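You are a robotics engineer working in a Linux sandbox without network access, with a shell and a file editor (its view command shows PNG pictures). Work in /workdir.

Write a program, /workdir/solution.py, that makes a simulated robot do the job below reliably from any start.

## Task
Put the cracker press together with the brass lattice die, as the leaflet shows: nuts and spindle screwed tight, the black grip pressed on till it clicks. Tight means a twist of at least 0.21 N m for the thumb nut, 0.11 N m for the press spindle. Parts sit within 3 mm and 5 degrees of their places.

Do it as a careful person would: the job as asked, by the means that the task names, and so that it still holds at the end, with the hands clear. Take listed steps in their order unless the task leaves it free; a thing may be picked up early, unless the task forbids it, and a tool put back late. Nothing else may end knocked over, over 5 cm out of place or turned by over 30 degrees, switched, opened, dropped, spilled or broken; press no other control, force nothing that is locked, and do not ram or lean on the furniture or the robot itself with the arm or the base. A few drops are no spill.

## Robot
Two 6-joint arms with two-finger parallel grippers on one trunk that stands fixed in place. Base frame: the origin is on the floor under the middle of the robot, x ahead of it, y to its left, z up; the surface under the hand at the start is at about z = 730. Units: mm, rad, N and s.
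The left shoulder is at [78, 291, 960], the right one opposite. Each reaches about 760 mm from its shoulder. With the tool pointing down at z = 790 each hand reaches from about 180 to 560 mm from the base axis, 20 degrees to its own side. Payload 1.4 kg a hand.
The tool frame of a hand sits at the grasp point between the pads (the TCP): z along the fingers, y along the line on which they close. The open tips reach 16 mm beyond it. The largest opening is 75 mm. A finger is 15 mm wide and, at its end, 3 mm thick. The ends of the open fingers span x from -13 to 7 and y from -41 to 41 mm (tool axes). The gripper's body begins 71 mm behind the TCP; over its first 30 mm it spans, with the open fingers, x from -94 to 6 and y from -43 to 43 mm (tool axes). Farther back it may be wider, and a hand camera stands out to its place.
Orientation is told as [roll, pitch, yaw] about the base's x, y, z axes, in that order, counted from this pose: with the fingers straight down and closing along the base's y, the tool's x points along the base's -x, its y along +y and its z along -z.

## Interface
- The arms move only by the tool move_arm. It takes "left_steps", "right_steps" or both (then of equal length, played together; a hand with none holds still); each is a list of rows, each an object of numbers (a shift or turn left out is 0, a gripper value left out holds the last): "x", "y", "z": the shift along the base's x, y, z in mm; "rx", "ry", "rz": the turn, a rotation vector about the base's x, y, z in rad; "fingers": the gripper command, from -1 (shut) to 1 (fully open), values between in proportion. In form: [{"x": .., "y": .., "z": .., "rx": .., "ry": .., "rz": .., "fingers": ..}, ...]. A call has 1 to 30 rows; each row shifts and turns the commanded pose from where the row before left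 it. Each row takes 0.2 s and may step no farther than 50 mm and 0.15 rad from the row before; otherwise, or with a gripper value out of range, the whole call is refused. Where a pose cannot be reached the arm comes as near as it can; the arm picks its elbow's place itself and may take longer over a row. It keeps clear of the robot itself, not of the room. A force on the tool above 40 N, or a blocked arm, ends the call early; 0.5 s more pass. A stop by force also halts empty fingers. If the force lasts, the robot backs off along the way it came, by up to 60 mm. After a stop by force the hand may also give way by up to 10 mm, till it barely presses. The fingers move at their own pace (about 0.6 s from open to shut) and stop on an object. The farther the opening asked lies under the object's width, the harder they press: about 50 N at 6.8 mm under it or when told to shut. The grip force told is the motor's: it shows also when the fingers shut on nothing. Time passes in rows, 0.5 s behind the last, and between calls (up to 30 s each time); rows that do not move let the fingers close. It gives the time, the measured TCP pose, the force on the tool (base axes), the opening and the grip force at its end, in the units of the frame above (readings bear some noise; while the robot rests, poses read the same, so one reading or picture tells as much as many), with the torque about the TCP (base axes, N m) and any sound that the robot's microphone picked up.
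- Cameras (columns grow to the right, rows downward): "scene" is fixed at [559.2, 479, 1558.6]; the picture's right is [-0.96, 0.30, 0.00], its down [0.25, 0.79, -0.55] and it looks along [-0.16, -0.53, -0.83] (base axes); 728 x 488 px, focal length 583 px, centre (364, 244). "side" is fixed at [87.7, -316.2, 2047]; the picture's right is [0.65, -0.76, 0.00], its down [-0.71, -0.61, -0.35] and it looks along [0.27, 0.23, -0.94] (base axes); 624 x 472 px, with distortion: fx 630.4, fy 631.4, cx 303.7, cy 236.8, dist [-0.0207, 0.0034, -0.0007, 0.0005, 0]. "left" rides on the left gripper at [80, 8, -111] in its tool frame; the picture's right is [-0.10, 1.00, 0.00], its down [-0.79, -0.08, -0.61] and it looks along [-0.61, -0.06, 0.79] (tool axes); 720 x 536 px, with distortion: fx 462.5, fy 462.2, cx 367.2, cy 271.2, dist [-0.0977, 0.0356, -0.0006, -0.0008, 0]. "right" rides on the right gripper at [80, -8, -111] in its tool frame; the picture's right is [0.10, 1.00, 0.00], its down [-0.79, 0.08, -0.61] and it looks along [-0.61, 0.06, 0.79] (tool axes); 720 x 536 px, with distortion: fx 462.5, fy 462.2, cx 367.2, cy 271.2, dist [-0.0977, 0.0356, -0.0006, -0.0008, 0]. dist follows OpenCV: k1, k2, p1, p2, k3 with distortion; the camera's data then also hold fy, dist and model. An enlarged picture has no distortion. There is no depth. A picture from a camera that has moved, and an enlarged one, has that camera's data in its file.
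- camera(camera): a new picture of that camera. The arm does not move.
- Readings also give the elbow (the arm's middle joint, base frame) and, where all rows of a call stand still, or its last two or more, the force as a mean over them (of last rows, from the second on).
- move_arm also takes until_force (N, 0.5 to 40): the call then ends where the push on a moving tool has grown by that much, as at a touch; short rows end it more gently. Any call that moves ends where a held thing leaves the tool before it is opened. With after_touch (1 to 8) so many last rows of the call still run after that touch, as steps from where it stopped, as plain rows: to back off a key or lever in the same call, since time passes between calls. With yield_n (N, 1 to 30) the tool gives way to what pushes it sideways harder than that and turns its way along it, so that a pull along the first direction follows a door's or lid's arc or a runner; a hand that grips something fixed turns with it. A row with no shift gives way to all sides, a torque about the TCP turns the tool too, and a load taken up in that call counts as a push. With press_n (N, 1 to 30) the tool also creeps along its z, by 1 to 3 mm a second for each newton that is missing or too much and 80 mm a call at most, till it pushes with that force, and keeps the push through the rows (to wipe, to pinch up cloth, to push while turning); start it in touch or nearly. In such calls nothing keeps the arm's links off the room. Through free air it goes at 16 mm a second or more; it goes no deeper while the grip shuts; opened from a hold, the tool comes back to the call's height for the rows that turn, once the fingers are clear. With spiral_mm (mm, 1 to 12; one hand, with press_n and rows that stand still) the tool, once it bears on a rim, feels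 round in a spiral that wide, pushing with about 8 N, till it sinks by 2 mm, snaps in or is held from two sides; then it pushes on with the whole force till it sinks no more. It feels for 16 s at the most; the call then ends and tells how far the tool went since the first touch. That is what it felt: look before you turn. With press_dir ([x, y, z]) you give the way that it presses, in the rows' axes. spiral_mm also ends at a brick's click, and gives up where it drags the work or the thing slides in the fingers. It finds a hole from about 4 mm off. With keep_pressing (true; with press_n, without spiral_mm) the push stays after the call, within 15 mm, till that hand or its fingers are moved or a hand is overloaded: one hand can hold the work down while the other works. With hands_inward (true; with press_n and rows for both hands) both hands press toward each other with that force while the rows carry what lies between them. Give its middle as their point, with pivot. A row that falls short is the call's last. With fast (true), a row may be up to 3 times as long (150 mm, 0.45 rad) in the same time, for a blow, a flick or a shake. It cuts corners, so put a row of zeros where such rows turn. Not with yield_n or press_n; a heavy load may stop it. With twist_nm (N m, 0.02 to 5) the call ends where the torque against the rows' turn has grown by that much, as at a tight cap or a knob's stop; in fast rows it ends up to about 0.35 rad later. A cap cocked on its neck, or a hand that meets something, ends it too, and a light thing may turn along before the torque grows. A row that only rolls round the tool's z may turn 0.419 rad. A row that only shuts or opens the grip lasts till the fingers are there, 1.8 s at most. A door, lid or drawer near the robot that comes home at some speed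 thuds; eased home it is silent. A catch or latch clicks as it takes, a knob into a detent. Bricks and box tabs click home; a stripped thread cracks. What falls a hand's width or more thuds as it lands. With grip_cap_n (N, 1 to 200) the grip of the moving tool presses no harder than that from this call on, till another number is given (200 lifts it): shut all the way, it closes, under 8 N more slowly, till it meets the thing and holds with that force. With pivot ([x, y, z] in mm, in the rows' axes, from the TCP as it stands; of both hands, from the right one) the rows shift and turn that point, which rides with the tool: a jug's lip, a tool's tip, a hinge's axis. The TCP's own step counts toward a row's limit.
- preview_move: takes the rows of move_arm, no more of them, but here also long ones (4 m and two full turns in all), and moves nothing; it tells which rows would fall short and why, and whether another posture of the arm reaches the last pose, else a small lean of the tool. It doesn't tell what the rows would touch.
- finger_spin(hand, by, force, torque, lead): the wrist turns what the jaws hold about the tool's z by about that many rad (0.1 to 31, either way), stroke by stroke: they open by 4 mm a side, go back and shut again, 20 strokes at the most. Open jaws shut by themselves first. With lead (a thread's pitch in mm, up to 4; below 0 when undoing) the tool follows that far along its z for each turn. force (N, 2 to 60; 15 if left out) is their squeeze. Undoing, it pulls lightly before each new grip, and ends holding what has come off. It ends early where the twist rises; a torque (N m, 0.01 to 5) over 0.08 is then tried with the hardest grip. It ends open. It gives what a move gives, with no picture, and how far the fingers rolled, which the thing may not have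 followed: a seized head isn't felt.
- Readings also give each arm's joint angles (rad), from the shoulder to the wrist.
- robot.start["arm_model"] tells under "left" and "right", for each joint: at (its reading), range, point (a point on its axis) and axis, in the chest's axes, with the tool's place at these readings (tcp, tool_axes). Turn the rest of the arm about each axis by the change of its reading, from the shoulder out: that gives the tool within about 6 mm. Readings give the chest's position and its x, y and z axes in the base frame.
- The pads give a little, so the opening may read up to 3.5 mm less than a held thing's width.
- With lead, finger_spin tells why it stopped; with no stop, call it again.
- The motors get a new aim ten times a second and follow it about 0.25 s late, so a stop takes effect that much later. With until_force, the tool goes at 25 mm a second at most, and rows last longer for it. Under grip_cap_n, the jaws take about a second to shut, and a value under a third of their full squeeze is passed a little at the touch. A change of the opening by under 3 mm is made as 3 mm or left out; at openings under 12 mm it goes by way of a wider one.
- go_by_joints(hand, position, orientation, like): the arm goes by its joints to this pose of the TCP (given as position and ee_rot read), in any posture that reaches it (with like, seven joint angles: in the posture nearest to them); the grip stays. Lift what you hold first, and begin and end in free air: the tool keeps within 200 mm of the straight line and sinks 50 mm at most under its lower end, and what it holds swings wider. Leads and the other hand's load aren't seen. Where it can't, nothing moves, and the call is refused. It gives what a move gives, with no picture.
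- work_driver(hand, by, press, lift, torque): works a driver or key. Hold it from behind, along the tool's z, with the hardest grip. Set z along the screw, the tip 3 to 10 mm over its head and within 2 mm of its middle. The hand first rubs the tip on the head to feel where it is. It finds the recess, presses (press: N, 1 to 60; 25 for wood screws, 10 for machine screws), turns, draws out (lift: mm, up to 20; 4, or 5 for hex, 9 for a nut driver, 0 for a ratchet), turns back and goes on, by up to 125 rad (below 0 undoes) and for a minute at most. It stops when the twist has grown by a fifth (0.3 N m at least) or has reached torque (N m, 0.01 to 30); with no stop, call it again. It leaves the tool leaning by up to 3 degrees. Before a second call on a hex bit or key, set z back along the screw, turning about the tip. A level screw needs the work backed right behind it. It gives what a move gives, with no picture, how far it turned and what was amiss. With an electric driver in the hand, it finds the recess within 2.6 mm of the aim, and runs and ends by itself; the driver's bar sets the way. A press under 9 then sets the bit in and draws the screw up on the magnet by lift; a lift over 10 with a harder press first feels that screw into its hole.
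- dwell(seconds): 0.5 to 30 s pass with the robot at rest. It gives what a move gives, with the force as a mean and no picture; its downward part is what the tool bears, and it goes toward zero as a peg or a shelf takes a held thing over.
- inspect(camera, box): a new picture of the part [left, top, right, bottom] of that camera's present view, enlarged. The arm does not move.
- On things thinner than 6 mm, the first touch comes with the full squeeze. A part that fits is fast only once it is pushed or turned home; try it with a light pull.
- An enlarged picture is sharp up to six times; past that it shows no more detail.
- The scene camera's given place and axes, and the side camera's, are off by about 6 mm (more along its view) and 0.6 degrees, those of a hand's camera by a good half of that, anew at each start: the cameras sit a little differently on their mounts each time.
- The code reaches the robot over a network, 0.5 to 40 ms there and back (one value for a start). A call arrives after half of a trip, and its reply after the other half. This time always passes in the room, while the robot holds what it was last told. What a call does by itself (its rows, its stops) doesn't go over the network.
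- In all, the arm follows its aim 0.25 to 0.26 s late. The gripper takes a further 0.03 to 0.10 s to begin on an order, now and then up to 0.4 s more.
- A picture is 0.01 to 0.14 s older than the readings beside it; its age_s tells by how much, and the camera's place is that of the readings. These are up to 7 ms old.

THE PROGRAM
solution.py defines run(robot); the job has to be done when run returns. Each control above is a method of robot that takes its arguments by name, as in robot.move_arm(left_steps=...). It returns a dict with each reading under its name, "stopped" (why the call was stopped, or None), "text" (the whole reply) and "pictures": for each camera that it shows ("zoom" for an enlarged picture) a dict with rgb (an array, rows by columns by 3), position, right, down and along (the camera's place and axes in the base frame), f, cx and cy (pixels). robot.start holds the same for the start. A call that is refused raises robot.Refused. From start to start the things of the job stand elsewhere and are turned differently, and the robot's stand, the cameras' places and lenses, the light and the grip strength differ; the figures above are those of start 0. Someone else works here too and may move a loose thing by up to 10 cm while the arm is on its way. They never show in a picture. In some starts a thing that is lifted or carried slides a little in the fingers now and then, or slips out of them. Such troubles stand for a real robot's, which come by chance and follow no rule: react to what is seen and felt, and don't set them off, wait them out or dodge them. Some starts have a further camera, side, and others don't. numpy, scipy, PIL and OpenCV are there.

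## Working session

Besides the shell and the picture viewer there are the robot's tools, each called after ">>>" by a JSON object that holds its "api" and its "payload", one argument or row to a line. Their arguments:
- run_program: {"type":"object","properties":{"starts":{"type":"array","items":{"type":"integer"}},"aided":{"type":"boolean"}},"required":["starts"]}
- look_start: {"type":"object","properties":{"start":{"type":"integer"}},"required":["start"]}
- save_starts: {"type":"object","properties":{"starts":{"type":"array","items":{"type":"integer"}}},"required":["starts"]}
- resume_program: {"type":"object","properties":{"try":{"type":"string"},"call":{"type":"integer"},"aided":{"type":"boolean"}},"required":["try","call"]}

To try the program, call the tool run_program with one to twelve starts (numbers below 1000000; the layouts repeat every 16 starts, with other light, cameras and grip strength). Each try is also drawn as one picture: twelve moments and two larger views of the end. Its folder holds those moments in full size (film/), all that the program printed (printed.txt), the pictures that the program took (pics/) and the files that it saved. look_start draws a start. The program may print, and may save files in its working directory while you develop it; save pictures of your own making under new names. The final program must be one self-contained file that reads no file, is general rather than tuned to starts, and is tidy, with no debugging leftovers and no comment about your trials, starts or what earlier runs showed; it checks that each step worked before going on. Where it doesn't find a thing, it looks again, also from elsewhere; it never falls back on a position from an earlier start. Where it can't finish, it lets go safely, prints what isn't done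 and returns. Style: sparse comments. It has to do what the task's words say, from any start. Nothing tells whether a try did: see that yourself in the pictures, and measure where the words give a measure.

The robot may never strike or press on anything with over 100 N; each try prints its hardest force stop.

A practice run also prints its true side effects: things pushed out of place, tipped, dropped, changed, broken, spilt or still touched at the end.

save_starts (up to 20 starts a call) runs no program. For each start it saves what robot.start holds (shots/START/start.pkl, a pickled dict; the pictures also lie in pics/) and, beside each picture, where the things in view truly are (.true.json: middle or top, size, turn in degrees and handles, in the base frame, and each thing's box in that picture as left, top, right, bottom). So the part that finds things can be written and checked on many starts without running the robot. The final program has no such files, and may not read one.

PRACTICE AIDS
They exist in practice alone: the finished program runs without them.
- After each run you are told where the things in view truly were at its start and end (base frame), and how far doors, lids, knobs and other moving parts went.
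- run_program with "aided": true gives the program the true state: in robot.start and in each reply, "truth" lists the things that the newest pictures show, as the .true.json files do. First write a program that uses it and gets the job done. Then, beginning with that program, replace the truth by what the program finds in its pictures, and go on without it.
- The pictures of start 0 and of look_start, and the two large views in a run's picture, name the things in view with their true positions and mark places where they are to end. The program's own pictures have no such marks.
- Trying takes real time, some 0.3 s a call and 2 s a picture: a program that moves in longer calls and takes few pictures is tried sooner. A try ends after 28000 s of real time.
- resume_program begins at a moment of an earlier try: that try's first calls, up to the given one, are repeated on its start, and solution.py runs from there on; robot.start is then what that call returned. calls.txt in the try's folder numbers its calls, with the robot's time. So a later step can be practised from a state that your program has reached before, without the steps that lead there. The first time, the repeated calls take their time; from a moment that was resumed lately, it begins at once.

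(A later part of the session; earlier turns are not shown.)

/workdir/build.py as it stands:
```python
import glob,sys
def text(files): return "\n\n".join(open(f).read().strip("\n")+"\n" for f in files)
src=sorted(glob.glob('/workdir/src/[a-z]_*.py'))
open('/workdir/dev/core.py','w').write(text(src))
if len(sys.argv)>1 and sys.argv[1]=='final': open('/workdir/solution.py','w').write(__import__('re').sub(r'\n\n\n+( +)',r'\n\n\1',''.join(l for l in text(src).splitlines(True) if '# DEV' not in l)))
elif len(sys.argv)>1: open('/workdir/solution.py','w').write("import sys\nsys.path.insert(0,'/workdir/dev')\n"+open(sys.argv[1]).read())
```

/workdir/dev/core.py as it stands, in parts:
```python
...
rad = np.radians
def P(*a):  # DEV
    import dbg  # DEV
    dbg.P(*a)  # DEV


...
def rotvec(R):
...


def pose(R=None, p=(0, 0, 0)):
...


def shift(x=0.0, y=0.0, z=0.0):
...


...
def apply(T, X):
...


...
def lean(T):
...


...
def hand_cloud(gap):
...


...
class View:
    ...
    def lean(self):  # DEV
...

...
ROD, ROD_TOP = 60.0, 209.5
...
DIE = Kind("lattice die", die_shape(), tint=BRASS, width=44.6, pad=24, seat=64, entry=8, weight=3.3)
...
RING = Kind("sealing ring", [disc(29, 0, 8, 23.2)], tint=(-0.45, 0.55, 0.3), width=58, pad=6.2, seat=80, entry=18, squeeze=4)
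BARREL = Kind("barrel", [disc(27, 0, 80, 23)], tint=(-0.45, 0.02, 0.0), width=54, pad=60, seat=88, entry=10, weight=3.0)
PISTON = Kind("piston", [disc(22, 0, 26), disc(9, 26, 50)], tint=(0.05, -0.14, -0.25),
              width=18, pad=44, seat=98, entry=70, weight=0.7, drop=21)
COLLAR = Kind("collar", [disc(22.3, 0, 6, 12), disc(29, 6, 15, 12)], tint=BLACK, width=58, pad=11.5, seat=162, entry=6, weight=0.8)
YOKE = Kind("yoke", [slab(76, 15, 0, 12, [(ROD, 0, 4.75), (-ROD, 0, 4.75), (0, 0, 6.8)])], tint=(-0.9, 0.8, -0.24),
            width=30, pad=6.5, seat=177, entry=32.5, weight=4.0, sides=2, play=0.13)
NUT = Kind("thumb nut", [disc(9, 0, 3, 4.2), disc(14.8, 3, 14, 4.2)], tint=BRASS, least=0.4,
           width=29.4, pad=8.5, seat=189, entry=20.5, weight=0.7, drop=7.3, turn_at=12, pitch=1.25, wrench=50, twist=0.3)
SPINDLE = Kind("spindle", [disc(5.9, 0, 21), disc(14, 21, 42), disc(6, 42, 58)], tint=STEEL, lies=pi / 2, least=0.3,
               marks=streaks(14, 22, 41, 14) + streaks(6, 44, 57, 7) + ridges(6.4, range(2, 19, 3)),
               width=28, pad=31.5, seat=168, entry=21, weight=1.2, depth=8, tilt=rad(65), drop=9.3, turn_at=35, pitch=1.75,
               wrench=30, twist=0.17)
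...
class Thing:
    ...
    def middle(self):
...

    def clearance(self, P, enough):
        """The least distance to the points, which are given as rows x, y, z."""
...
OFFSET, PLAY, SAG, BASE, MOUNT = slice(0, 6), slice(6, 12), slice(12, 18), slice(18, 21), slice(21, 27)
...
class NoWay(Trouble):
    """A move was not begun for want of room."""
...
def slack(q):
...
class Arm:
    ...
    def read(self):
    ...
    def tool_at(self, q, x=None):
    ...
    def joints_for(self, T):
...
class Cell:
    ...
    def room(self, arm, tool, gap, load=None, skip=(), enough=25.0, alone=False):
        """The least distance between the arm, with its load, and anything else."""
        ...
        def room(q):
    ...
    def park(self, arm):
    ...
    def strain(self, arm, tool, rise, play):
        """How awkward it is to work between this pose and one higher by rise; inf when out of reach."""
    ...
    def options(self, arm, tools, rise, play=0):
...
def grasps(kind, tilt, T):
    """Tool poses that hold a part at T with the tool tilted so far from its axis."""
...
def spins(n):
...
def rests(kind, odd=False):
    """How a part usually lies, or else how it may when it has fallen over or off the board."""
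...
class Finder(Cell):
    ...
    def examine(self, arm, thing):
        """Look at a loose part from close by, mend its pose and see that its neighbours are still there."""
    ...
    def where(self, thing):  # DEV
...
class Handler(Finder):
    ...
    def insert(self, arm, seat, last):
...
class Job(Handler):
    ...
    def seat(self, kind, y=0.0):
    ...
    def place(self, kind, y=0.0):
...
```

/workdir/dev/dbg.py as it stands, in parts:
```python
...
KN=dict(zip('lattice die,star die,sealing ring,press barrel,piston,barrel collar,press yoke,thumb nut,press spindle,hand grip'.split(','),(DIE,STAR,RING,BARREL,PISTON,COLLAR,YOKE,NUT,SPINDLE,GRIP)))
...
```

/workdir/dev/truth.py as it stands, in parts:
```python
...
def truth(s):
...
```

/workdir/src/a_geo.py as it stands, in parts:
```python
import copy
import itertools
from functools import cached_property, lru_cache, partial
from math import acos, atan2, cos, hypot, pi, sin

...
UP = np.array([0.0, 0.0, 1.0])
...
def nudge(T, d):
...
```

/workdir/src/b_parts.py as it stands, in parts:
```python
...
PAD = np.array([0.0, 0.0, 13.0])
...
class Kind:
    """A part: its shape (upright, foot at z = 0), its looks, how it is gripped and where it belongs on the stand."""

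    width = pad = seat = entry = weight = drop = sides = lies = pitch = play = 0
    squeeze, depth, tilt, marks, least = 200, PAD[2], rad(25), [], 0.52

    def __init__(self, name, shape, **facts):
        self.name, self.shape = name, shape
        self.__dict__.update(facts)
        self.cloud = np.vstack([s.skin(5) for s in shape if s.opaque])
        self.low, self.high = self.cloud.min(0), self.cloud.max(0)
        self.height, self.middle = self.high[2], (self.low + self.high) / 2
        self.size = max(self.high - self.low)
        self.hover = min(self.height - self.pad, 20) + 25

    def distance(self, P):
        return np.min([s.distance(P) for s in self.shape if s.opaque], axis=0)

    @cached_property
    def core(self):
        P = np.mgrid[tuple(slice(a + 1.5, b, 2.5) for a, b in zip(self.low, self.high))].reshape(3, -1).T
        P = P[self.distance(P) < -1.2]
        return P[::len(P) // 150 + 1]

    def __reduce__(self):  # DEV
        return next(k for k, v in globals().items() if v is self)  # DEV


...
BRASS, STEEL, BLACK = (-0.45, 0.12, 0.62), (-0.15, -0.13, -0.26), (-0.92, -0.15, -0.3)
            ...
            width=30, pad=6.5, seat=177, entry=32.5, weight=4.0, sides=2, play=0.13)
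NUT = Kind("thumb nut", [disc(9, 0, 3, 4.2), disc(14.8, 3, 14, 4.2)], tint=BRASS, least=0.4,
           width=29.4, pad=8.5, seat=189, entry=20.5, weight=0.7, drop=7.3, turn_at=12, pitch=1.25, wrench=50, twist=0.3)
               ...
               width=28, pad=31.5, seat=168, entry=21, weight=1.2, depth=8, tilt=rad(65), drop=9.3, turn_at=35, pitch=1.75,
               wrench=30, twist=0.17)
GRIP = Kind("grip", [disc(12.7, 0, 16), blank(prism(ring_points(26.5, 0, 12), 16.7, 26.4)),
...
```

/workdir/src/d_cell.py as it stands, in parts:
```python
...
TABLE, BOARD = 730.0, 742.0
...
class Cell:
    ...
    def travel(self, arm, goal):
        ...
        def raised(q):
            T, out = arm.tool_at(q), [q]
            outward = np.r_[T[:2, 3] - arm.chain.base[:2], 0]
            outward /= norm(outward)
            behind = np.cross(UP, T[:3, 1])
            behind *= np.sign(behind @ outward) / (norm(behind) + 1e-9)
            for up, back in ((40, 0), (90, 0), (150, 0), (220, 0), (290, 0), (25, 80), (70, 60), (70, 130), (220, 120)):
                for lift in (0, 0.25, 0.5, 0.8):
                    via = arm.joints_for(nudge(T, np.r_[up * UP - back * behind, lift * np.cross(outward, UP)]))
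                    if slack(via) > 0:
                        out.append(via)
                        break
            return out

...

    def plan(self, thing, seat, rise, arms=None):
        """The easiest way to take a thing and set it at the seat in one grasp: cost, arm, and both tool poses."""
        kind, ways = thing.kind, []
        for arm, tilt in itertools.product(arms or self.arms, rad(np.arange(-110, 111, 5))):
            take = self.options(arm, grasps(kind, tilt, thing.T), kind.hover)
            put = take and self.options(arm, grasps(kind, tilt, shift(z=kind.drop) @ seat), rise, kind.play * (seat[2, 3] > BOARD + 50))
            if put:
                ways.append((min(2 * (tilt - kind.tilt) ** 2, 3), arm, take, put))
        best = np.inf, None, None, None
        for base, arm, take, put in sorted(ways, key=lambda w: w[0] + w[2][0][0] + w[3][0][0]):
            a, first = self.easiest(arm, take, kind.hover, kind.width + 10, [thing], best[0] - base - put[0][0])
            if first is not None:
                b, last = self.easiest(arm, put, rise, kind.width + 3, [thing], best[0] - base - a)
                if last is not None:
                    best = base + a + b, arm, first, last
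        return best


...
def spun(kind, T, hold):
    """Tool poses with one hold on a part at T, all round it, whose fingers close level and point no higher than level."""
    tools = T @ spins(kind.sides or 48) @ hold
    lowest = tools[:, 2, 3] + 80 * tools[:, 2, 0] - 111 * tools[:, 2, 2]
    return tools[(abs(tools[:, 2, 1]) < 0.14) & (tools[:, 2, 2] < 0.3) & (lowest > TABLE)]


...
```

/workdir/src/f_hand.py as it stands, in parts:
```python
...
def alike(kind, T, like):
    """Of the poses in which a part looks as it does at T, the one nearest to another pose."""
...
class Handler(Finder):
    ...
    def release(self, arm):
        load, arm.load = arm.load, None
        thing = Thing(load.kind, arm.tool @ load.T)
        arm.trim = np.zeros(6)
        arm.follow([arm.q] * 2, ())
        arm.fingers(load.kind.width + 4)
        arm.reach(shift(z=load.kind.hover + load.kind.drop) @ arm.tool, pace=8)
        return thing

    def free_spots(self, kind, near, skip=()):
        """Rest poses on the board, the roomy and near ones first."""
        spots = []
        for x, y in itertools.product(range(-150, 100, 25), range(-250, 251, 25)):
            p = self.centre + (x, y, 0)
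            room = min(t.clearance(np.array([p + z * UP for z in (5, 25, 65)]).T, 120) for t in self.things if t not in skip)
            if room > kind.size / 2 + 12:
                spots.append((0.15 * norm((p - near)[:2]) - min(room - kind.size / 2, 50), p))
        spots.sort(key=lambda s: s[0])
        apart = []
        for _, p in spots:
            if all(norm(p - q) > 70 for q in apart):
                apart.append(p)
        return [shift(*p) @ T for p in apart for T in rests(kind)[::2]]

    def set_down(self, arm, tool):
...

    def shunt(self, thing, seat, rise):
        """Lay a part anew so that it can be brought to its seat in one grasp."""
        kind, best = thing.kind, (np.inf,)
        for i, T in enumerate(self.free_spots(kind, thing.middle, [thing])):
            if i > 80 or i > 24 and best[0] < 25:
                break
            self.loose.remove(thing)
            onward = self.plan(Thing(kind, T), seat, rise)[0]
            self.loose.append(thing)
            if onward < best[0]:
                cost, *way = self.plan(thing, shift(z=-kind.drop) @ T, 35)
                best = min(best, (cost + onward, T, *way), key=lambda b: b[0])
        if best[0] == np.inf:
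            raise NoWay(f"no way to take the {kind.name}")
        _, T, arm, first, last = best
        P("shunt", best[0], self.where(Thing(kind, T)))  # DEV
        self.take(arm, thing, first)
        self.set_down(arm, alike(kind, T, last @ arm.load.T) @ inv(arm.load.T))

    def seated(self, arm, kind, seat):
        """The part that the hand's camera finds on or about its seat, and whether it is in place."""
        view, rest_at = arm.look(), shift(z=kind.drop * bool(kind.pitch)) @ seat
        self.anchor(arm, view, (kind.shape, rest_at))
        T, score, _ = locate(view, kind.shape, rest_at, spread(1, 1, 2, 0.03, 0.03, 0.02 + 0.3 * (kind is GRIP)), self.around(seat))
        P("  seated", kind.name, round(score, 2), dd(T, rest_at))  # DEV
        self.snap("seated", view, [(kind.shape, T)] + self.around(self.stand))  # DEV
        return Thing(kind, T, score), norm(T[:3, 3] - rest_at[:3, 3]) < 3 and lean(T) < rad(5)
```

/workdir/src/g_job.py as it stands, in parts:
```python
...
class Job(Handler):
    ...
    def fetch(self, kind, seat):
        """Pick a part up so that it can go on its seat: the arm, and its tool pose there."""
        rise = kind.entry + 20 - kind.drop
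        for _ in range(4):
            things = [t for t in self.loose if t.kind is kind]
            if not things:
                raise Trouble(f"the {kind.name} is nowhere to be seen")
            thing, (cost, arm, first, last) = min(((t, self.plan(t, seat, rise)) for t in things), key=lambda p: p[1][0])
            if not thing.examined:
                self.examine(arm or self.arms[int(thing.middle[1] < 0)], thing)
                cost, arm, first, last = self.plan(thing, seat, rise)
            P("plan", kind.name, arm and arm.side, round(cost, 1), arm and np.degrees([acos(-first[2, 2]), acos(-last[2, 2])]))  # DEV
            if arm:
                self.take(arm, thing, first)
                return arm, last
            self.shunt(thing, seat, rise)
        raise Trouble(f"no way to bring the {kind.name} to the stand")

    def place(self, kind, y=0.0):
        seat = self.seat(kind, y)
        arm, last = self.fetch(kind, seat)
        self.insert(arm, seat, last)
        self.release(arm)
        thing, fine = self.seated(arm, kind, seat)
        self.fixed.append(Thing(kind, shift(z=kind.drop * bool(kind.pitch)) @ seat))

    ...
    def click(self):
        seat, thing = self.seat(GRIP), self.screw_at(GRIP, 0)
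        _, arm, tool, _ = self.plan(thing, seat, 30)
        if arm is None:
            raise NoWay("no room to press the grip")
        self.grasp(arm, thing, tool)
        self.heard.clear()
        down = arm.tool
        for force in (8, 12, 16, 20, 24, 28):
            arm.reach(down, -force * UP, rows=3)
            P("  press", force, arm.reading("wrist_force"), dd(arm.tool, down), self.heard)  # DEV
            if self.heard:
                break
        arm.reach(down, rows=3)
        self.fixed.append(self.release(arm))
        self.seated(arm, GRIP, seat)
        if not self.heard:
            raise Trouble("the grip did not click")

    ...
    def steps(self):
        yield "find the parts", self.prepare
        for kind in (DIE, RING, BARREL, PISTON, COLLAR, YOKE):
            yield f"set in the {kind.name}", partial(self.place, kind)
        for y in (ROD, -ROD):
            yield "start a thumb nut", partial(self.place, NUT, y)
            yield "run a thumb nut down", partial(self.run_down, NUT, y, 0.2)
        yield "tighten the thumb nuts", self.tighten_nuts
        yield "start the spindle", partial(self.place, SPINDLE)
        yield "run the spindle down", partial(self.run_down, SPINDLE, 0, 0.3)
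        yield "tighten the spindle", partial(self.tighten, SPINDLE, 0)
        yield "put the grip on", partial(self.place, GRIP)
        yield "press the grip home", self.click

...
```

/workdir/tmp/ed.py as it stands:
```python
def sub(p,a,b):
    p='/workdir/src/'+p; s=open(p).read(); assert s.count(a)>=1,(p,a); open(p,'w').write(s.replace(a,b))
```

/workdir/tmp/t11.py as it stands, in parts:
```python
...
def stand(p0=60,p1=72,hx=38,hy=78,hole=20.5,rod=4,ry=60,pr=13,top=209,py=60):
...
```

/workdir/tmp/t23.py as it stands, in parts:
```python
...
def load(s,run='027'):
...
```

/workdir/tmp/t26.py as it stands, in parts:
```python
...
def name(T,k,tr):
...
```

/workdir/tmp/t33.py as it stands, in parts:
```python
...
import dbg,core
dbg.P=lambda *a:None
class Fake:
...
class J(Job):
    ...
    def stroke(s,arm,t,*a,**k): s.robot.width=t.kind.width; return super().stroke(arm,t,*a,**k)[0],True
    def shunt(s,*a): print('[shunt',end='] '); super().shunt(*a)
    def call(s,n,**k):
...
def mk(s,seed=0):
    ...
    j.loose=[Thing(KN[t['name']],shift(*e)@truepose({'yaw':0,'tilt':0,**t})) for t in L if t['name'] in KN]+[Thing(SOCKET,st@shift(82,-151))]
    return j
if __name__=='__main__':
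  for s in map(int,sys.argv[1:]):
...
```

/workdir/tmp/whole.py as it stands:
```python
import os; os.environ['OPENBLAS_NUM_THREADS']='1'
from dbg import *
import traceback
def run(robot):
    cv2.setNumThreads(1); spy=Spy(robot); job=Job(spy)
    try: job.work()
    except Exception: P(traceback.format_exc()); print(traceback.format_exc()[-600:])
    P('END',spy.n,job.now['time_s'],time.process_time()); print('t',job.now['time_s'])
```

```bash
cd /workdir/tmp; cat > t34.py <<'E'
from t26 import *
for d in sorted(glob.glob(f'/workdir/runs/{sys.argv[1]}_*')):
    s=int(d.split('start')[1]); fs=sorted(glob.glob(d+'/s*_survey.pkl'))
    if not fs: continue
    st,fixed,loose,V=pickle.load(open(fs[0],'rb'))
    (x0,y0),L,_=truth(s); C=st@inv(shift(x0,y0,742))
    tr=[(KN[t['name']],apply(C,t['centre']),t) for t in L if t['name'] in KN]+[(SOCKET,apply(st,(82,-151,11)),{})]
    print(s,len(fs),*[f"{t.merit:.2f}:{name(t.T,t.kind,tr)}"+(f"/{np.degrees(lean(t.T)):.0f}" if lean(t.T)>.1 else '') for t in loose], np.round(np.degrees(rotvec(st[:3,:3])[2]),1))
E
python3 t34.py 028; grep -h fingers ../runs/028*/log.txt | cut -d' ' -f2 | tr '\n' ' '
cat > t35.py <<'E'
from t33 import *
j=mk(4); K=SPINDLE
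for k,y in [(DIE,0),(RING,0),(BARREL,0),(PISTON,0),(COLLAR,0),(YOKE,0),(NUT,60),(NUT,-60),(SPINDLE,0),(GRIP,0)]:
    th=[t for t in j.loose if t.kind is k][0]; seat=j.seat(k,y)
    if k is K: break
    j.loose.remove(th); j.fixed.append(Thing(k,seat))
print(j.where(th),th.T[:3,2])
for a in j.arms:
    for tilt in np.arange(-110,111,10):
        take=j.options(a,grasps(K,rad(tilt),th.T),K.hover)
        if take: print(a.side,tilt,[(round(float(c),1),[round(float(j.room(a,shift(z=z)@T,K.width+10,skip=[th],alone=True)),1) for z in (0,20,45)]) for c,T in take[:2]])
E
python3 t35.py
```

```text
32 1 0.75:barr0 0.95:ring0 0.81:pist0 0.76:coll1 0.77:latt1 0.73:star2 0.85:grip0 0.93:yoke1 0.79:sock3 0.79:nut0 0.68:nut0 0.49:spin1/90 -0.4
33 1 0.75:barr0 1.00:ring0 0.83:pist0 0.80:coll1 0.64:latt0 0.73:star1 0.70:grip1 0.95:yoke0 0.68:sock2 0.78:nut0 0.62:nut1/25 0.46:spin1/90 -0.3
34 1 0.77:barr1 0.90:ring0 0.80:pist0 0.75:coll1 0.67:latt0 0.67:star0 0.83:grip0 0.86:yoke0 0.68:sock3 0.74:nut1 0.71:nut0 0.49:spin1/90 0.0
35 1 0.64:barr1 1.07:ring0 0.79:pist0 0.85:coll1 0.68:latt0 0.71:star0 0.81:grip1 0.83:yoke0 0.64:sock2 0.78:nut1 0.75:nut0 0.51:spin0/90 -0.5
36 1 0.84:barr0 0.95:ring0 0.78:pist0 0.80:coll1 0.74:latt1 0.72:star1 0.83:grip0 0.91:yoke1 0.76:sock2 0.83:nut1 0.82:nut1 0.48:spin1/90 0.3
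37 1 0.68:barr0 1.04:ring0 0.85:pist1 0.86:coll1 0.80:latt1 0.70:star1 0.82:grip1 0.88:yoke1 0.74:sock3 0.75:nut0 0.71:nut0 0.54:spin1/90 -0.3
38 1 0.87:barr1 1.00:ring0 0.80:pist0 0.78:coll2 0.75:latt1 0.72:star0 0.78:grip0 0.97:yoke1 0.76:sock2 0.71:nut1 0.60:nut0 0.52:spin1/90 0.6
39 1 0.75:barr0 1.00:ring1 0.84:pist0 0.79:coll1 0.68:latt1 0.66:star1 0.86:grip1 0.81:yoke1 0.72:sock3 0.75:nut0 0.42:nut7/34 0.52:spin1/90 -0.4
40 1 0.67:barr0 1.05:ring0 0.84:pist0 0.79:coll1 0.72:latt0 0.67:star1 0.79:grip0 0.83:yoke1 0.66:sock3 0.71:nut1 0.62:nut1 0.50:spin1/90 -0.2
41 1 0.65:barr0 0.95:ring0 0.82:pist1 0.72:coll1 0.67:latt0 0.72:star1 0.84:grip1 0.97:yoke0 0.79:sock2 0.77:nut0 0.70:nut1 0.44:spin1/90 0.5
44 1 0.84:barr0 1.00:ring0 0.77:pist0 0.79:coll2 0.69:latt1 0.67:star1 0.85:grip0 0.97:yoke1 0.73:sock2 0.63:nut1 0.59:nut1 0.43:spin2/90 0.3
46 1 0.84:barr1 0.90:ring0 0.82:pist0 0.77:coll1 0.68:latt0 0.69:star1 0.83:grip1 0.92:yoke0 0.75:sock2 0.67:nut1 0.42:nut3/90 0.55:spin1/90 -0.2
0.52 0.53 0.48 0.6 0.65 0.6 0.59 0.66 0.55 0.53 0.67 0.65 0.54 0.56 0.51 0.74 0.45 0.6 0.55 0.61 0.58 0.58 0.51 0.61 [86, -73, 14, 90] [ 0.88 -0.47  0.  ]
right 100 [(1.2, [-6.6, -2.2, -6.0])]
right 110 [(0.8, [-11.0, -12.3, -8.1]), (0.9, [-8.4, -9.8, -2.0])]
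```

```bash
cd /workdir/tmp; python3 - <<'E'
import sys; sys.path.insert(0,'/workdir/tmp')
from ed import sub
sub('b_parts.py','tint=BRASS, least=0.4,','tint=BRASS, least=0.34,')
s=open('t33.py').read()
s=s.replace("    return j\n","""    if s>=16:
        st,fixed,j.loose,_=pickle.load(open(sorted(glob.glob(f'/workdir/runs/028_start{s}/s*_survey.pkl'))[0],'rb'))
        j.stand=st; j.centre=st[:3,3]; j.fixed=fixed
        for a in j.arms: a.x[BASE]=st[:3,3]-(x0,y0,742)
    return j
""")
open('t33.py','w').write(s)
E
python3 ../build.py whole.py; sed -i 's/mk(4)/mk(36)/' t35.py; python3 t35.py; (python3 t33.py 32 33 34 35 36 37 > o1.txt 2>&1 &  python3 t33.py 38 39 40 41 44 46 > o2.txt 2>&1; wait); cat o1.txt o2.txt
```

```text
[87, -72, 14, 90] [0.45 0.89 0.  ]
right 100 [(1.2, [-3.6, 4.5, 13.4])]
right 110 [(0.8, [-1.6, 6.2, 14.6]), (1.0, [-5.0, 1.1, 10.8])]
32 [views 2 3] [shunt] FAIL start the spindle no way to take the spindle 4 cpu 27 sim 668
33 2 cpu 15 sim 879
34 2 cpu 16 sim 882
35 [views 2 3] 2 cpu 18 sim 880
36 [shunt] 2 cpu 21 sim 926
37 2 cpu 16 sim 892
38 2 cpu 17 sim 884
39 2 cpu 14 sim 903
40 [bad set in the lattice die 1] 2 cpu 17 sim 914
41 2 cpu 16 sim 897
44 2 cpu 15 sim 913
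46 2 cpu 16 sim 883
```

```bash
cd /workdir/tmp; cat > t35.py <<'E'
from t33 import *
for s in (32,36):
  j=mk(s); K=SPINDLE
  for k,y in [(DIE,0),(RING,0),(BARREL,0),(PISTON,0),(COLLAR,0),(YOKE,0),(NUT,60),(NUT,-60),(SPINDLE,0),(GRIP,0)]:
    th=[t for t in j.loose if t.kind is k][0]; seat=j.seat(k,y)
    if k is K: break
    j.loose.remove(th); j.fixed.append(Thing(k,seat))
  print(j.where(th),th.T[:3,2],j.centre)
  for a in j.arms:
    for tilt in np.arange(-130,131,10):
      out=[]
      for T in th.T@spins(48)@shift(z=K.pad)@pose(aim(0,rad(tilt)))@shift(z=-10):
        if abs(T[2,1])<.45 and T[2,2]<-.5:
            c=j.strain(a,T,K.hover,0)
            if c<99:
                Pn=T[:3,:3]@hand_cloud(38).T+T[:3,3:]
                r,n=min((t.clearance(Pn,30),t.kind.name[:7]) for t in j.things if t is not th)
                out.append(f"{T[2,1]:.2f}:{r:.0f}{n}/{Pn[2].min()-742:.0f}/{min(slack(a.joints_for(shift(z=z)@T)) for z in(0,45)):.2f}")
      if out: print(a.side,tilt,*out)
E
python3 t35.py
```

```text
[111, -131, 14, 90] [-0.66  0.75  0.  ] [487.52 -68.36 742.  ]
right -100 0.38:-3socket/-1/0.17
right -90 0.38:-3socket/-0/0.57 0.26:-3socket/2/0.25
right -80 0.38:-4socket/-1/0.81 0.26:-4socket/2/0.57 0.13:-2socket/4/0.22
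right -70 0.38:-5press s/-1/0.95 0.26:-4socket/1/0.78 0.13:-2socket/4/0.52 0.00:-2socket/7/0.10
right -60 0.38:-6lattice/-2/0.92 0.26:-6lattice/1/0.93 0.13:-7lattice/3/0.72 0.00:-6lattice/6/0.43
right -50 0.38:-10press s/-2/0.89 0.26:-6press s/1/0.89 0.13:-5press s/3/0.84 0.00:-5press s/6/0.63 -0.13:-6press s/3/0.31
right -40 0.38:-7press s/-2/0.76 0.26:-6press s/1/0.71 0.13:-6yoke/3/0.66 0.00:-7press s/6/0.61 -0.13:-6yoke/3/0.54 -0.26:-5press s/1/0.19
right 40 0.00:-10piston/-16/0.03 0.13:-12piston/-21/0.03 0.26:-12piston/-24/0.03 0.38:-12piston/-27/0.04 -0.38:-11press s/-27/0.07 -0.26:-12piston/-24/0.05 -0.13:-11piston/-21/0.04
right 50 0.00:-12piston/3/0.05 0.13:-12press s/-1/0.05 0.26:-11press s/-5/0.06 -0.38:-11piston/-9/0.07 -0.26:-12piston/-5/0.06 -0.13:-12press s/-1/0.05
right 60 0.00:-9press s/7/0.04 0.13:-10press s/4/0.04 0.26:-11piston/1/0.06 -0.38:-12piston/-1/0.05 -0.26:-12piston/1/0.04 -0.13:-11press s/4/0.04
right 70 0.13:-13piston/4/0.03
[87, -72, 14, 90] [0.45 0.89 0.  ] [495.78 -94.33 742.  ]
right 90 -0.38:-5press s/-0/0.37
right 100 -0.38:-6yoke/-1/0.72 -0.26:-6yoke/2/0.51 -0.13:-3press s/4/0.23
right 110 0.00:-1press s/7/0.32 -0.38:-6yoke/-1/0.96 -0.26:-6press s/1/0.79 -0.13:-5press s/4/0.59
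right 120 0.00:-1press s/6/0.63 0.13:4press s/3/0.38 -0.38:-6press s/-2/1.14 -0.26:-6press s/1/1.00 -0.13:-5press s/3/0.83
right 130 0.00:-1press s/6/0.85 0.13:4press s/3/0.67 0.26:8press s/1/0.43 0.38:9press s/-2/0.04 -0.38:-6press s/-2/1.10 -0.26:-5press s/1/1.01 -0.13:-5press s/3/0.93
```

```bash
cd /workdir/tmp; python3 - <<'E'
from ed import sub
sub('d_cell.py','rad(np.arange(-110, 111, 5))','rad(np.arange(-130, 131, 5))')
sub('d_cell.py','(abs(tools[:, 2, 1]) < 0.14)','(abs(tools[:, 2, 1]) < 0.28)')
sub('b_parts.py','''    def distance(self, P):
        return np.min(''','''    def held_at(self, pad, width):
        """The same part, gripped elsewhere."""
        other = copy.copy(self)
        other.pad, other.width = pad, width
        return other

    def distance(self, P):
        return np.min(''')
sub('b_parts.py','''        self.name, self.shape = name, shape
''','''        self.name, self.shape, self.plain = name, shape, self
''')
sub('b_parts.py','squeeze, depth, tilt, marks, least = 200, PAD[2], rad(25), [], 0.52','squeeze, depth, tilt, marks, ends, least = 200, PAD[2], rad(25), [], [], 0.52')
sub('b_parts.py','wrench=30, twist=0.17','wrench=30, twist=0.17, ends=[(9, 12), (51, 12)]')
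sub('b_parts.py','if v is self)  # DEV','if v is self.plain)  # DEV')
sub('f_hand.py','thing = Thing(load.kind, arm.tool @ load.T)','thing = Thing(load.kind.plain, arm.tool @ load.T)')
s=open('/workdir/src/f_hand.py').read()
a=s.index('        kind, best = thing.kind, (np.inf,)'); b=s.index('    def seated')
s=s[:a]+'''        plain, best = thing.kind, (np.inf,)
        kinds = [plain] + [plain.held_at(*end) for end in plain.ends]
        self.loose.remove(thing)
        for i, T in enumerate(self.free_spots(plain, thing.middle)):
            if i > 80 or i > 20 and best[0] < 25:
                break
            onward = self.plan(Thing(plain, T), seat, rise)[0]
            for kind in kinds * (onward < best[0] - 2):
                cost, *way = self.plan(Thing(kind, thing.T), shift(z=-kind.drop) @ T, 35)
                best = min(best, (cost + onward, kind, T, *way), key=lambda b: b[0])
        self.loose.append(thing)
        if best[0] == np.inf:
            raise NoWay(f"no way to take the {plain.name}")
        _, thing.kind, T, arm, first, last = best
        P("shunt", best[0], thing.kind.pad, self.where(Thing(plain, T)))  # DEV
        self.take(arm, thing, first)
        self.set_down(arm, alike(plain, T, last @ arm.load.T) @ inv(arm.load.T))

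'''+s[b:]
s=s.replace('def free_spots(self, kind, near, skip=()):','def free_spots(self, kind, near):').replace(' for t in self.things if t not in skip)',' for t in self.things)')
s=s.replace('for T in rests(kind)[::2]]','for T in rests(kind.plain)[::2]]')
open('/workdir/src/f_hand.py','w').write(s)
sub('d_cell.py','''            if put:
''','''            if len(put):
''') if 0 else 0
E
sed -i 's/onward < best\[0\] - 2):/bool(onward < best[0] - 2)):/; s/kinds \* (bool(onward < best\[0\] - 2)):/kinds if onward < best[0] - 2 else ():/' ../src/f_hand.py; grep -n "for kind in kinds" ../src/f_hand.py
python3 ../build.py whole.py; sed -i "s/^dbg.P=lambda \*a:None/dbg.P=lambda *a:print('[',*a,end='] ') if a[0]=='shunt' else 0/" t33.py; (python3 t33.py 32 0 > o1.txt 2>&1 &  python3 t33.py 36 4 > o2.txt 2>&1; wait); cat o1.txt o2.txt
```

```text
209:            for kind in kinds if onward < best[0] - 2 else ():
32 [views 2 3] [shunt] [ shunt 15.061507493211266 51 [50, -250, 14, 90]] FAIL start the spindle no clear way for the right arm 4 cpu 28 sim 668
0 [views 2 3] [shunt] [ shunt 3.6417478526869447 51 [-125, -175, 14, 90]] 2 cpu 21 sim 964
36 [shunt] [ shunt 4.186630954562294 51 [-100, -175, 14, 90]] 2 cpu 25 sim 934
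4 [shunt] FAIL start the spindle no way to take the spindle 4 cpu 32 sim 673
```

```bash
cd /workdir/tmp; cat > t35.py <<'E'
from t33 import *
import traceback
for s in map(int,sys.argv[1:]):
  j=mk(s); K=SPINDLE
  for k,y in [(DIE,0),(RING,0),(BARREL,0),(PISTON,0),(COLLAR,0),(YOKE,0),(NUT,60),(NUT,-60),(SPINDLE,0),(GRIP,0)]:
    th=[t for t in j.loose if t.kind is k][0]; seat=j.seat(k,y)
    if k is K: break
    j.loose.remove(th); j.fixed.append(Thing(k,seat))
  for a in j.arms: j.park(a)
  tr=j.travel
  def travel(a,q):
    try: tr(a,q)
    except NoWay:
        for qq in (a.goal,q):
            T=a.tool_at(qq); Pn=T[:3,:3]@hand_cloud(round(a.gap)).T+T[:3,3:]
            print(qq,T[:3,3]-j.centre,T[:3,2],T[:3,1],j.room(a,T,a.gap,a.load),[(t.kind.name,round(t.clearance(Pn,30),1)) for t in j.things],a.load,a.gap)
        raise
  j.travel=travel
  try: j.place(K)
  except Trouble: print(traceback.format_exc()[-900:])
E
python3 t35.py 32
```

```text
[shunt] [ shunt 15.061507493211266 51 [50, -250, 14, 90]] [ 0.19  0.84  0.99  1.06  1.45 -0.31] [  55.8  -157.86  152.35] [ 0.23  0.11 -0.97] [-0.43  0.9   0.  ] 25.0 [('press stand', np.float64(70.1)), ('leaflet', np.float64(135.9)), ('lattice die', 30), ('sealing ring', 30), ('barrel', 30), ('piston', 30), ('collar', 30), ('yoke', 30), ('thumb nut', 30), ('thumb nut', 30), ('star die', 30), ('grip', 30), ('socket', 30), ('spindle', 30)] None 24.0
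[0.12 1.21 0.71 1.08 1.3  0.92] [  95.43 -116.78   66.68] [ 0.14  0.23 -0.96] [0.73 0.63 0.26] 0.8410864060583663 [('press stand', np.float64(13.8)), ('leaflet', np.float64(43.5)), ('lattice die', 30), ('sealing ring', 30), ('barrel', np.float64(35.5)), ('piston', np.float64(58.9)), ('collar', np.float64(33.1)), ('yoke', np.float64(0.8)), ('thumb nut', 30), ('thumb nut', np.float64(4.8)), ('star die', 30), ('grip', 30), ('socket', np.float64(28.0)), ('spindle', np.float64(21.9))] None 24.0
^^^^^^^^^^
  File "/workdir/dev/core.py", line 1398, in take
    self.grasp(arm, thing, tool)
    ~~~~~~~~~~^^^^^^^^^^^^^^^^^^
  File "/workdir/tmp/t33.py", line 24, in grasp
    def grasp(s,arm,t,tool): s.robot.width=t.kind.width; super().grasp(arm,t,tool)
                                                         ~~~~~~~~~~~~~^^^^^^^^^^^^
  File "/workdir/dev/core.py", line 1369, in grasp
    self.approach(arm, shift(z=kind.hover) @ tool, kind.width + 12)
    ~~~~~~~~~~~~~^^^^^^^^^^^^^^^^^^^^^^^^^^^^^^^^^^^^^^^^^^^^^^^^^^
  File "/workdir/dev/core.py", line 942, in approach
    self.travel(arm, arm.joints_for(tool))
    ~~~~~~~~~~~^^^^^^^^^^^^^^^^^^^^^^^^^^^
  File "/workdir/tmp/t35.py", line 12, in travel
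    try: tr(a,q)
         ~~^^^^^
  File "/workdir/dev/core.py", line 934, in travel
    raise NoWay(f"no clear way for the {arm.side} arm")
core.NoWay: no clear way for the right arm
```

```bash
cd /workdir/tmp; cat > t36.py <<'E'
from t33 import *
for s in map(int,sys.argv[1:]):
  j=mk(s); print(s,end=' ')
  for k,y in [(DIE,0),(RING,0),(BARREL,0),(PISTON,0),(COLLAR,0),(YOKE,0),(NUT,60),(NUT,-60),(SPINDLE,0),(GRIP,0)]:
    seat=j.seat(k,y); rise=k.entry+20-k.drop
    th,(c,a,A,B)=min(((t,j.plan(t,seat,rise)) for t in j.loose if t.kind is k),key=lambda p:p[1][0])
    if a:
        r=[j.room(a,shift(z=z)@A,k.width+10,skip=[th],alone=True) for z in (0,k.hover)]+[j.room(a,shift(z=z)@B,k.width+3,skip=[th],alone=True) for z in (0,rise)]
        print(f"{k.name[-4:]}:{a.side[0]}{c:.0f}("+",".join(f"{x:.0f}" for x in r)+")",end=' ')
    else: print(k.name[-4:],None,end=' ')
    j.loose.remove(th); j.fixed.append(Thing(k,seat))
  print()
E
(python3 t36.py 32 33 34 35 36 37 > o1.txt 2>&1 &  python3 t36.py 38 39 40 41 44 46 > o2.txt 2>&1; wait); cat o1.txt o2.txt
```

```text
32  die:r1(25,25,10,10) ring:r3(14,22,2,3) rrel:r1(17,25,13,19) ston:r2(14,16,4,25) llar:l2(18,25,4,20) yoke:r7(14,25,2,25)  nut:r1(16,25,11,25)  nut:r2(6,12,11,25) ndle None grip:r1(25,25,23,25) 
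33  die:l1(25,25,9,9) ring:l4(14,25,2,2) rrel:l1(25,25,11,24) ston:l2(25,25,4,25) llar:l2(18,25,4,18) yoke:l7(13,25,1,25)  nut:l1(15,25,11,25)  nut:r3(6,25,11,25) ndle:r1(17,25,12,25) grip:r1(25,25,23,25) 
34  die:l1(25,25,9,9) ring:r3(11,16,2,3) rrel:l1(25,25,11,24) ston:l2(24,24,3,25) llar:l2(18,25,4,20) yoke:r7(13,25,1,25)  nut:r1(12,16,10,25)  nut:r1(16,25,11,25) ndle:r6(17,25,11,25) grip:r1(13,14,23,25) 
35  die:l1(25,25,9,9) ring:l4(14,25,2,3) rrel:l1(16,20,10,18) ston:l2(25,25,4,25) llar:l2(15,21,4,18) yoke:l7(13,25,1,25)  nut:l1(15,25,10,25)  nut:r2(8,15,10,25) ndle:r3(10,10,9,25) grip:r1(25,25,23,25) 
36  die:r3(10,19,10,10) ring:r3(14,20,2,3) rrel:l1(16,25,9,16) ston:l3(25,25,3,25) llar:l2(18,25,4,20) yoke:r6(13,25,1,25)  nut:r1(14,25,11,25)  nut:r1(14,20,11,25) ndle None grip:r1(25,25,23,25) 
37  die:r1(25,25,9,9) ring:r4(8,15,2,3) rrel:l1(17,25,11,25) ston:l3(25,25,3,25) llar:l2(18,25,4,20) yoke:r7(13,25,1,25)  nut:r1(12,25,10,25)  nut:r1(15,25,11,25) ndle:r7(13,25,11,25) grip:r1(25,25,23,25) 
38  die:l1(25,25,9,9) ring:l3(14,25,2,3) rrel:l1(22,25,11,24) ston:l2(25,25,4,25) llar:l2(18,25,4,18) yoke:r7(13,25,1,25)  nut:l1(15,25,10,25)  nut:r1(15,25,11,25) ndle:r1(17,25,12,25) grip:r2(9,13,23,25) 
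39  die:r1(19,25,10,10) ring:r4(14,25,2,3) rrel:l1(25,25,10,17) ston:r3(22,25,3,25) llar:l3(18,25,4,12) yoke:r9(13,25,1,25)  nut:r1(15,25,10,25)  nut:r4(2,25,11,25) ndle:r2(10,12,13,25) grip:r1(25,25,23,25) 
40  die:r1(25,25,9,9) ring:r3(14,25,2,3) rrel:l1(25,25,11,24) ston:l2(25,25,3,25) llar:l2(18,25,4,20) yoke:r12(1,6,1,25)  nut:r1(11,16,10,25)  nut:r2(10,20,10,25) ndle:r3(11,10,12,25) grip:r1(25,25,23,25) 
41  die:r1(17,25,10,10) ring:r3(14,25,2,3) rrel:l1(22,25,9,16) ston:r2(25,25,4,25) llar:l2(18,25,4,20) yoke:r7(14,25,2,25)  nut:r1(12,25,10,25)  nut:r1(16,25,11,25) ndle:r1(18,25,13,25) grip:r1(25,25,23,25) 
44  die:l2(19,25,9,9) ring:r3(14,25,2,3) rrel:r1(25,25,10,18) ston:r3(16,22,3,25) llar:l4(6,25,4,12) yoke:r10(14,25,2,25)  nut:r1(15,25,10,25)  nut:r3(4,25,11,25) ndle:r2(17,25,12,25) grip:r1(10,10,23,25) 
46  die:l1(25,25,9,9) ring:r3(14,25,2,3) rrel:l1(25,25,11,24) ston:l2(25,25,3,25) llar:l2(18,25,4,18) yoke:l7(13,25,1,25)  nut:l1(15,25,10,25)  nut:r3(10,25,10,25) ndle:r7(11,25,11,25) grip:r1(25,25,23,25) 
```

```bash
cd /workdir/tmp; python3 - <<'E'
from ed import sub
sub('d_cell.py','''            for up, back in ((40, 0), (90, 0), (150, 0), (220, 0), (290, 0), (25, 80), (70, 60), (70, 130), (220, 120)):
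                for lift in (0, 0.25, 0.5, 0.8):
                    via = arm.joints_for(nudge(T, np.r_[up * UP - back * behind, lift * np.cross(outward, UP)]))
''','''            steps = [up * UP - back * behind for up, back in ((40, 0), (90, 0), (150, 0), (220, 0), (290, 0), (25, 80),
                                                              (70, 60), (70, 130), (220, 120))]
            aside = np.sign(T[1, 3] - self.stand[1, 3]) if self.stand is not None else 0
            for step in steps + [(0, 50 * aside, 20), (0, 70 * aside, 80)]:
                for lift in (0, 0.25, 0.5, 0.8):
                    via = arm.joints_for(nudge(T, np.r_[step, lift * np.cross(outward, UP)]))
''')
sub('d_cell.py','''    def plan(self, thing, seat, rise, arms=None):
        """The easiest way to take a thing and set it at the seat in one grasp: cost, arm, and both tool poses."""
        kind, ways = thing.kind, []
        for arm, tilt in itertools.product(arms or self.arms, ''','''    def plan(self, thing, seat):
        """The easiest way to take a thing and set it at the seat in one grasp: cost, arm, and both tool poses."""
        kind, ways, on_stand = thing.kind, [], seat[2, 3] > BOARD + 50
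        seat, rise = (shift(z=kind.drop) @ seat, kind.entry + 20 - kind.drop) if on_stand else (seat, 35)
        for arm, tilt in itertools.product(self.arms, ''')
sub('d_cell.py','grasps(kind, tilt, shift(z=kind.drop) @ seat), rise, kind.play * (seat[2, 3] > BOARD + 50))','grasps(kind, tilt, seat), rise, kind.play * on_stand)')
sub('f_hand.py','def shunt(self, thing, seat, rise):','def shunt(self, thing, seat, coming=()):')
sub('f_hand.py','self.plan(Thing(plain, T), seat, rise)[0]','self.foresee(Thing(plain, T), seat, coming)')
sub('f_hand.py','self.plan(Thing(kind, thing.T), shift(z=-kind.drop) @ T, 35)','self.plan(Thing(kind, thing.T), T)')
sub('f_hand.py','''    def shunt(''','''    def foresee(self, thing, seat, coming):
        """What it will cost to bring a part to its seat once some others are on the stand."""
        now, self.fixed = self.fixed, [*self.fixed, *coming]
        cost, self.fixed = self.plan(thing, seat)[0], now
        return cost

    def shunt(''')
sub('g_job.py','''        rise = kind.entry + 20 - kind.drop
''','')
sub('g_job.py',', seat, rise)',', seat)')
sub('g_job.py','self.plan(thing, seat, 30)','self.plan(thing, seat)')
sub('g_job.py','''                self.examine(arm or self.arms[int(thing.middle[1] < 0)], thing)
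''','''                self.examine(arm or self.nearest(thing), thing)
''')
sub('g_job.py','''    def place(self''','''    def nearest(self, thing):
        return min(self.arms, key=lambda arm: norm(thing.middle - arm.chain.base))

    def make_way(self):
        """Lay the spindle anew if it would be hard to take once the yoke is on."""
        coming = [Thing(YOKE, self.seat(YOKE))] + [Thing(NUT, self.seat(NUT, y)) for y in (ROD, -ROD)]
        for thing in [t for t in self.loose if t.kind is SPINDLE]:
            if self.foresee(thing, self.seat(SPINDLE), coming) > 12:
                self.examine(self.nearest(thing), thing)
                with suppress(NoWay):
                    self.shunt(thing, self.seat(SPINDLE), coming)

    def place(self''')
sub('g_job.py','''        for kind in (DIE, RING, BARREL, PISTON, COLLAR, YOKE):
            yield f"set in the {kind.name}", partial(self.place, kind)
''','''        for kind in (DIE, RING, BARREL, PISTON, COLLAR):
            yield f"set in the {kind.name}", partial(self.place, kind)
        yield "lay the spindle ready", self.make_way
        yield "put the yoke on", partial(self.place, YOKE)
''')
sub('a_geo.py','import itertools\n','import itertools\nfrom contextlib import suppress\n')
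E
python3 ../build.py whole.py;  (python3 t33.py 32 0 12 > o1.txt 2>&1 &  python3 t33.py 36 4 44 > o2.txt 2>&1; wait); cat o1.txt o2.txt
```

```text
32 [shunt] [ shunt 10.91093098799182 51 [0, -200, 14, 90]] [views 2 3] 2 cpu 26 sim 924
0 [shunt] [ shunt 3.6720070435133074 51 [-100, -175, 14, 90]] [views 2 3] 2 cpu 21 sim 948
12 2 cpu 15 sim 897
36 [shunt] [ shunt 4.625276988690684 51 [0, -175, 14, 90]] 2 cpu 22 sim 928
4 [shunt] [shunt] FAIL start the spindle no way to take the spindle 4 cpu 47 sim 668
44 2 cpu 15 sim 914
```

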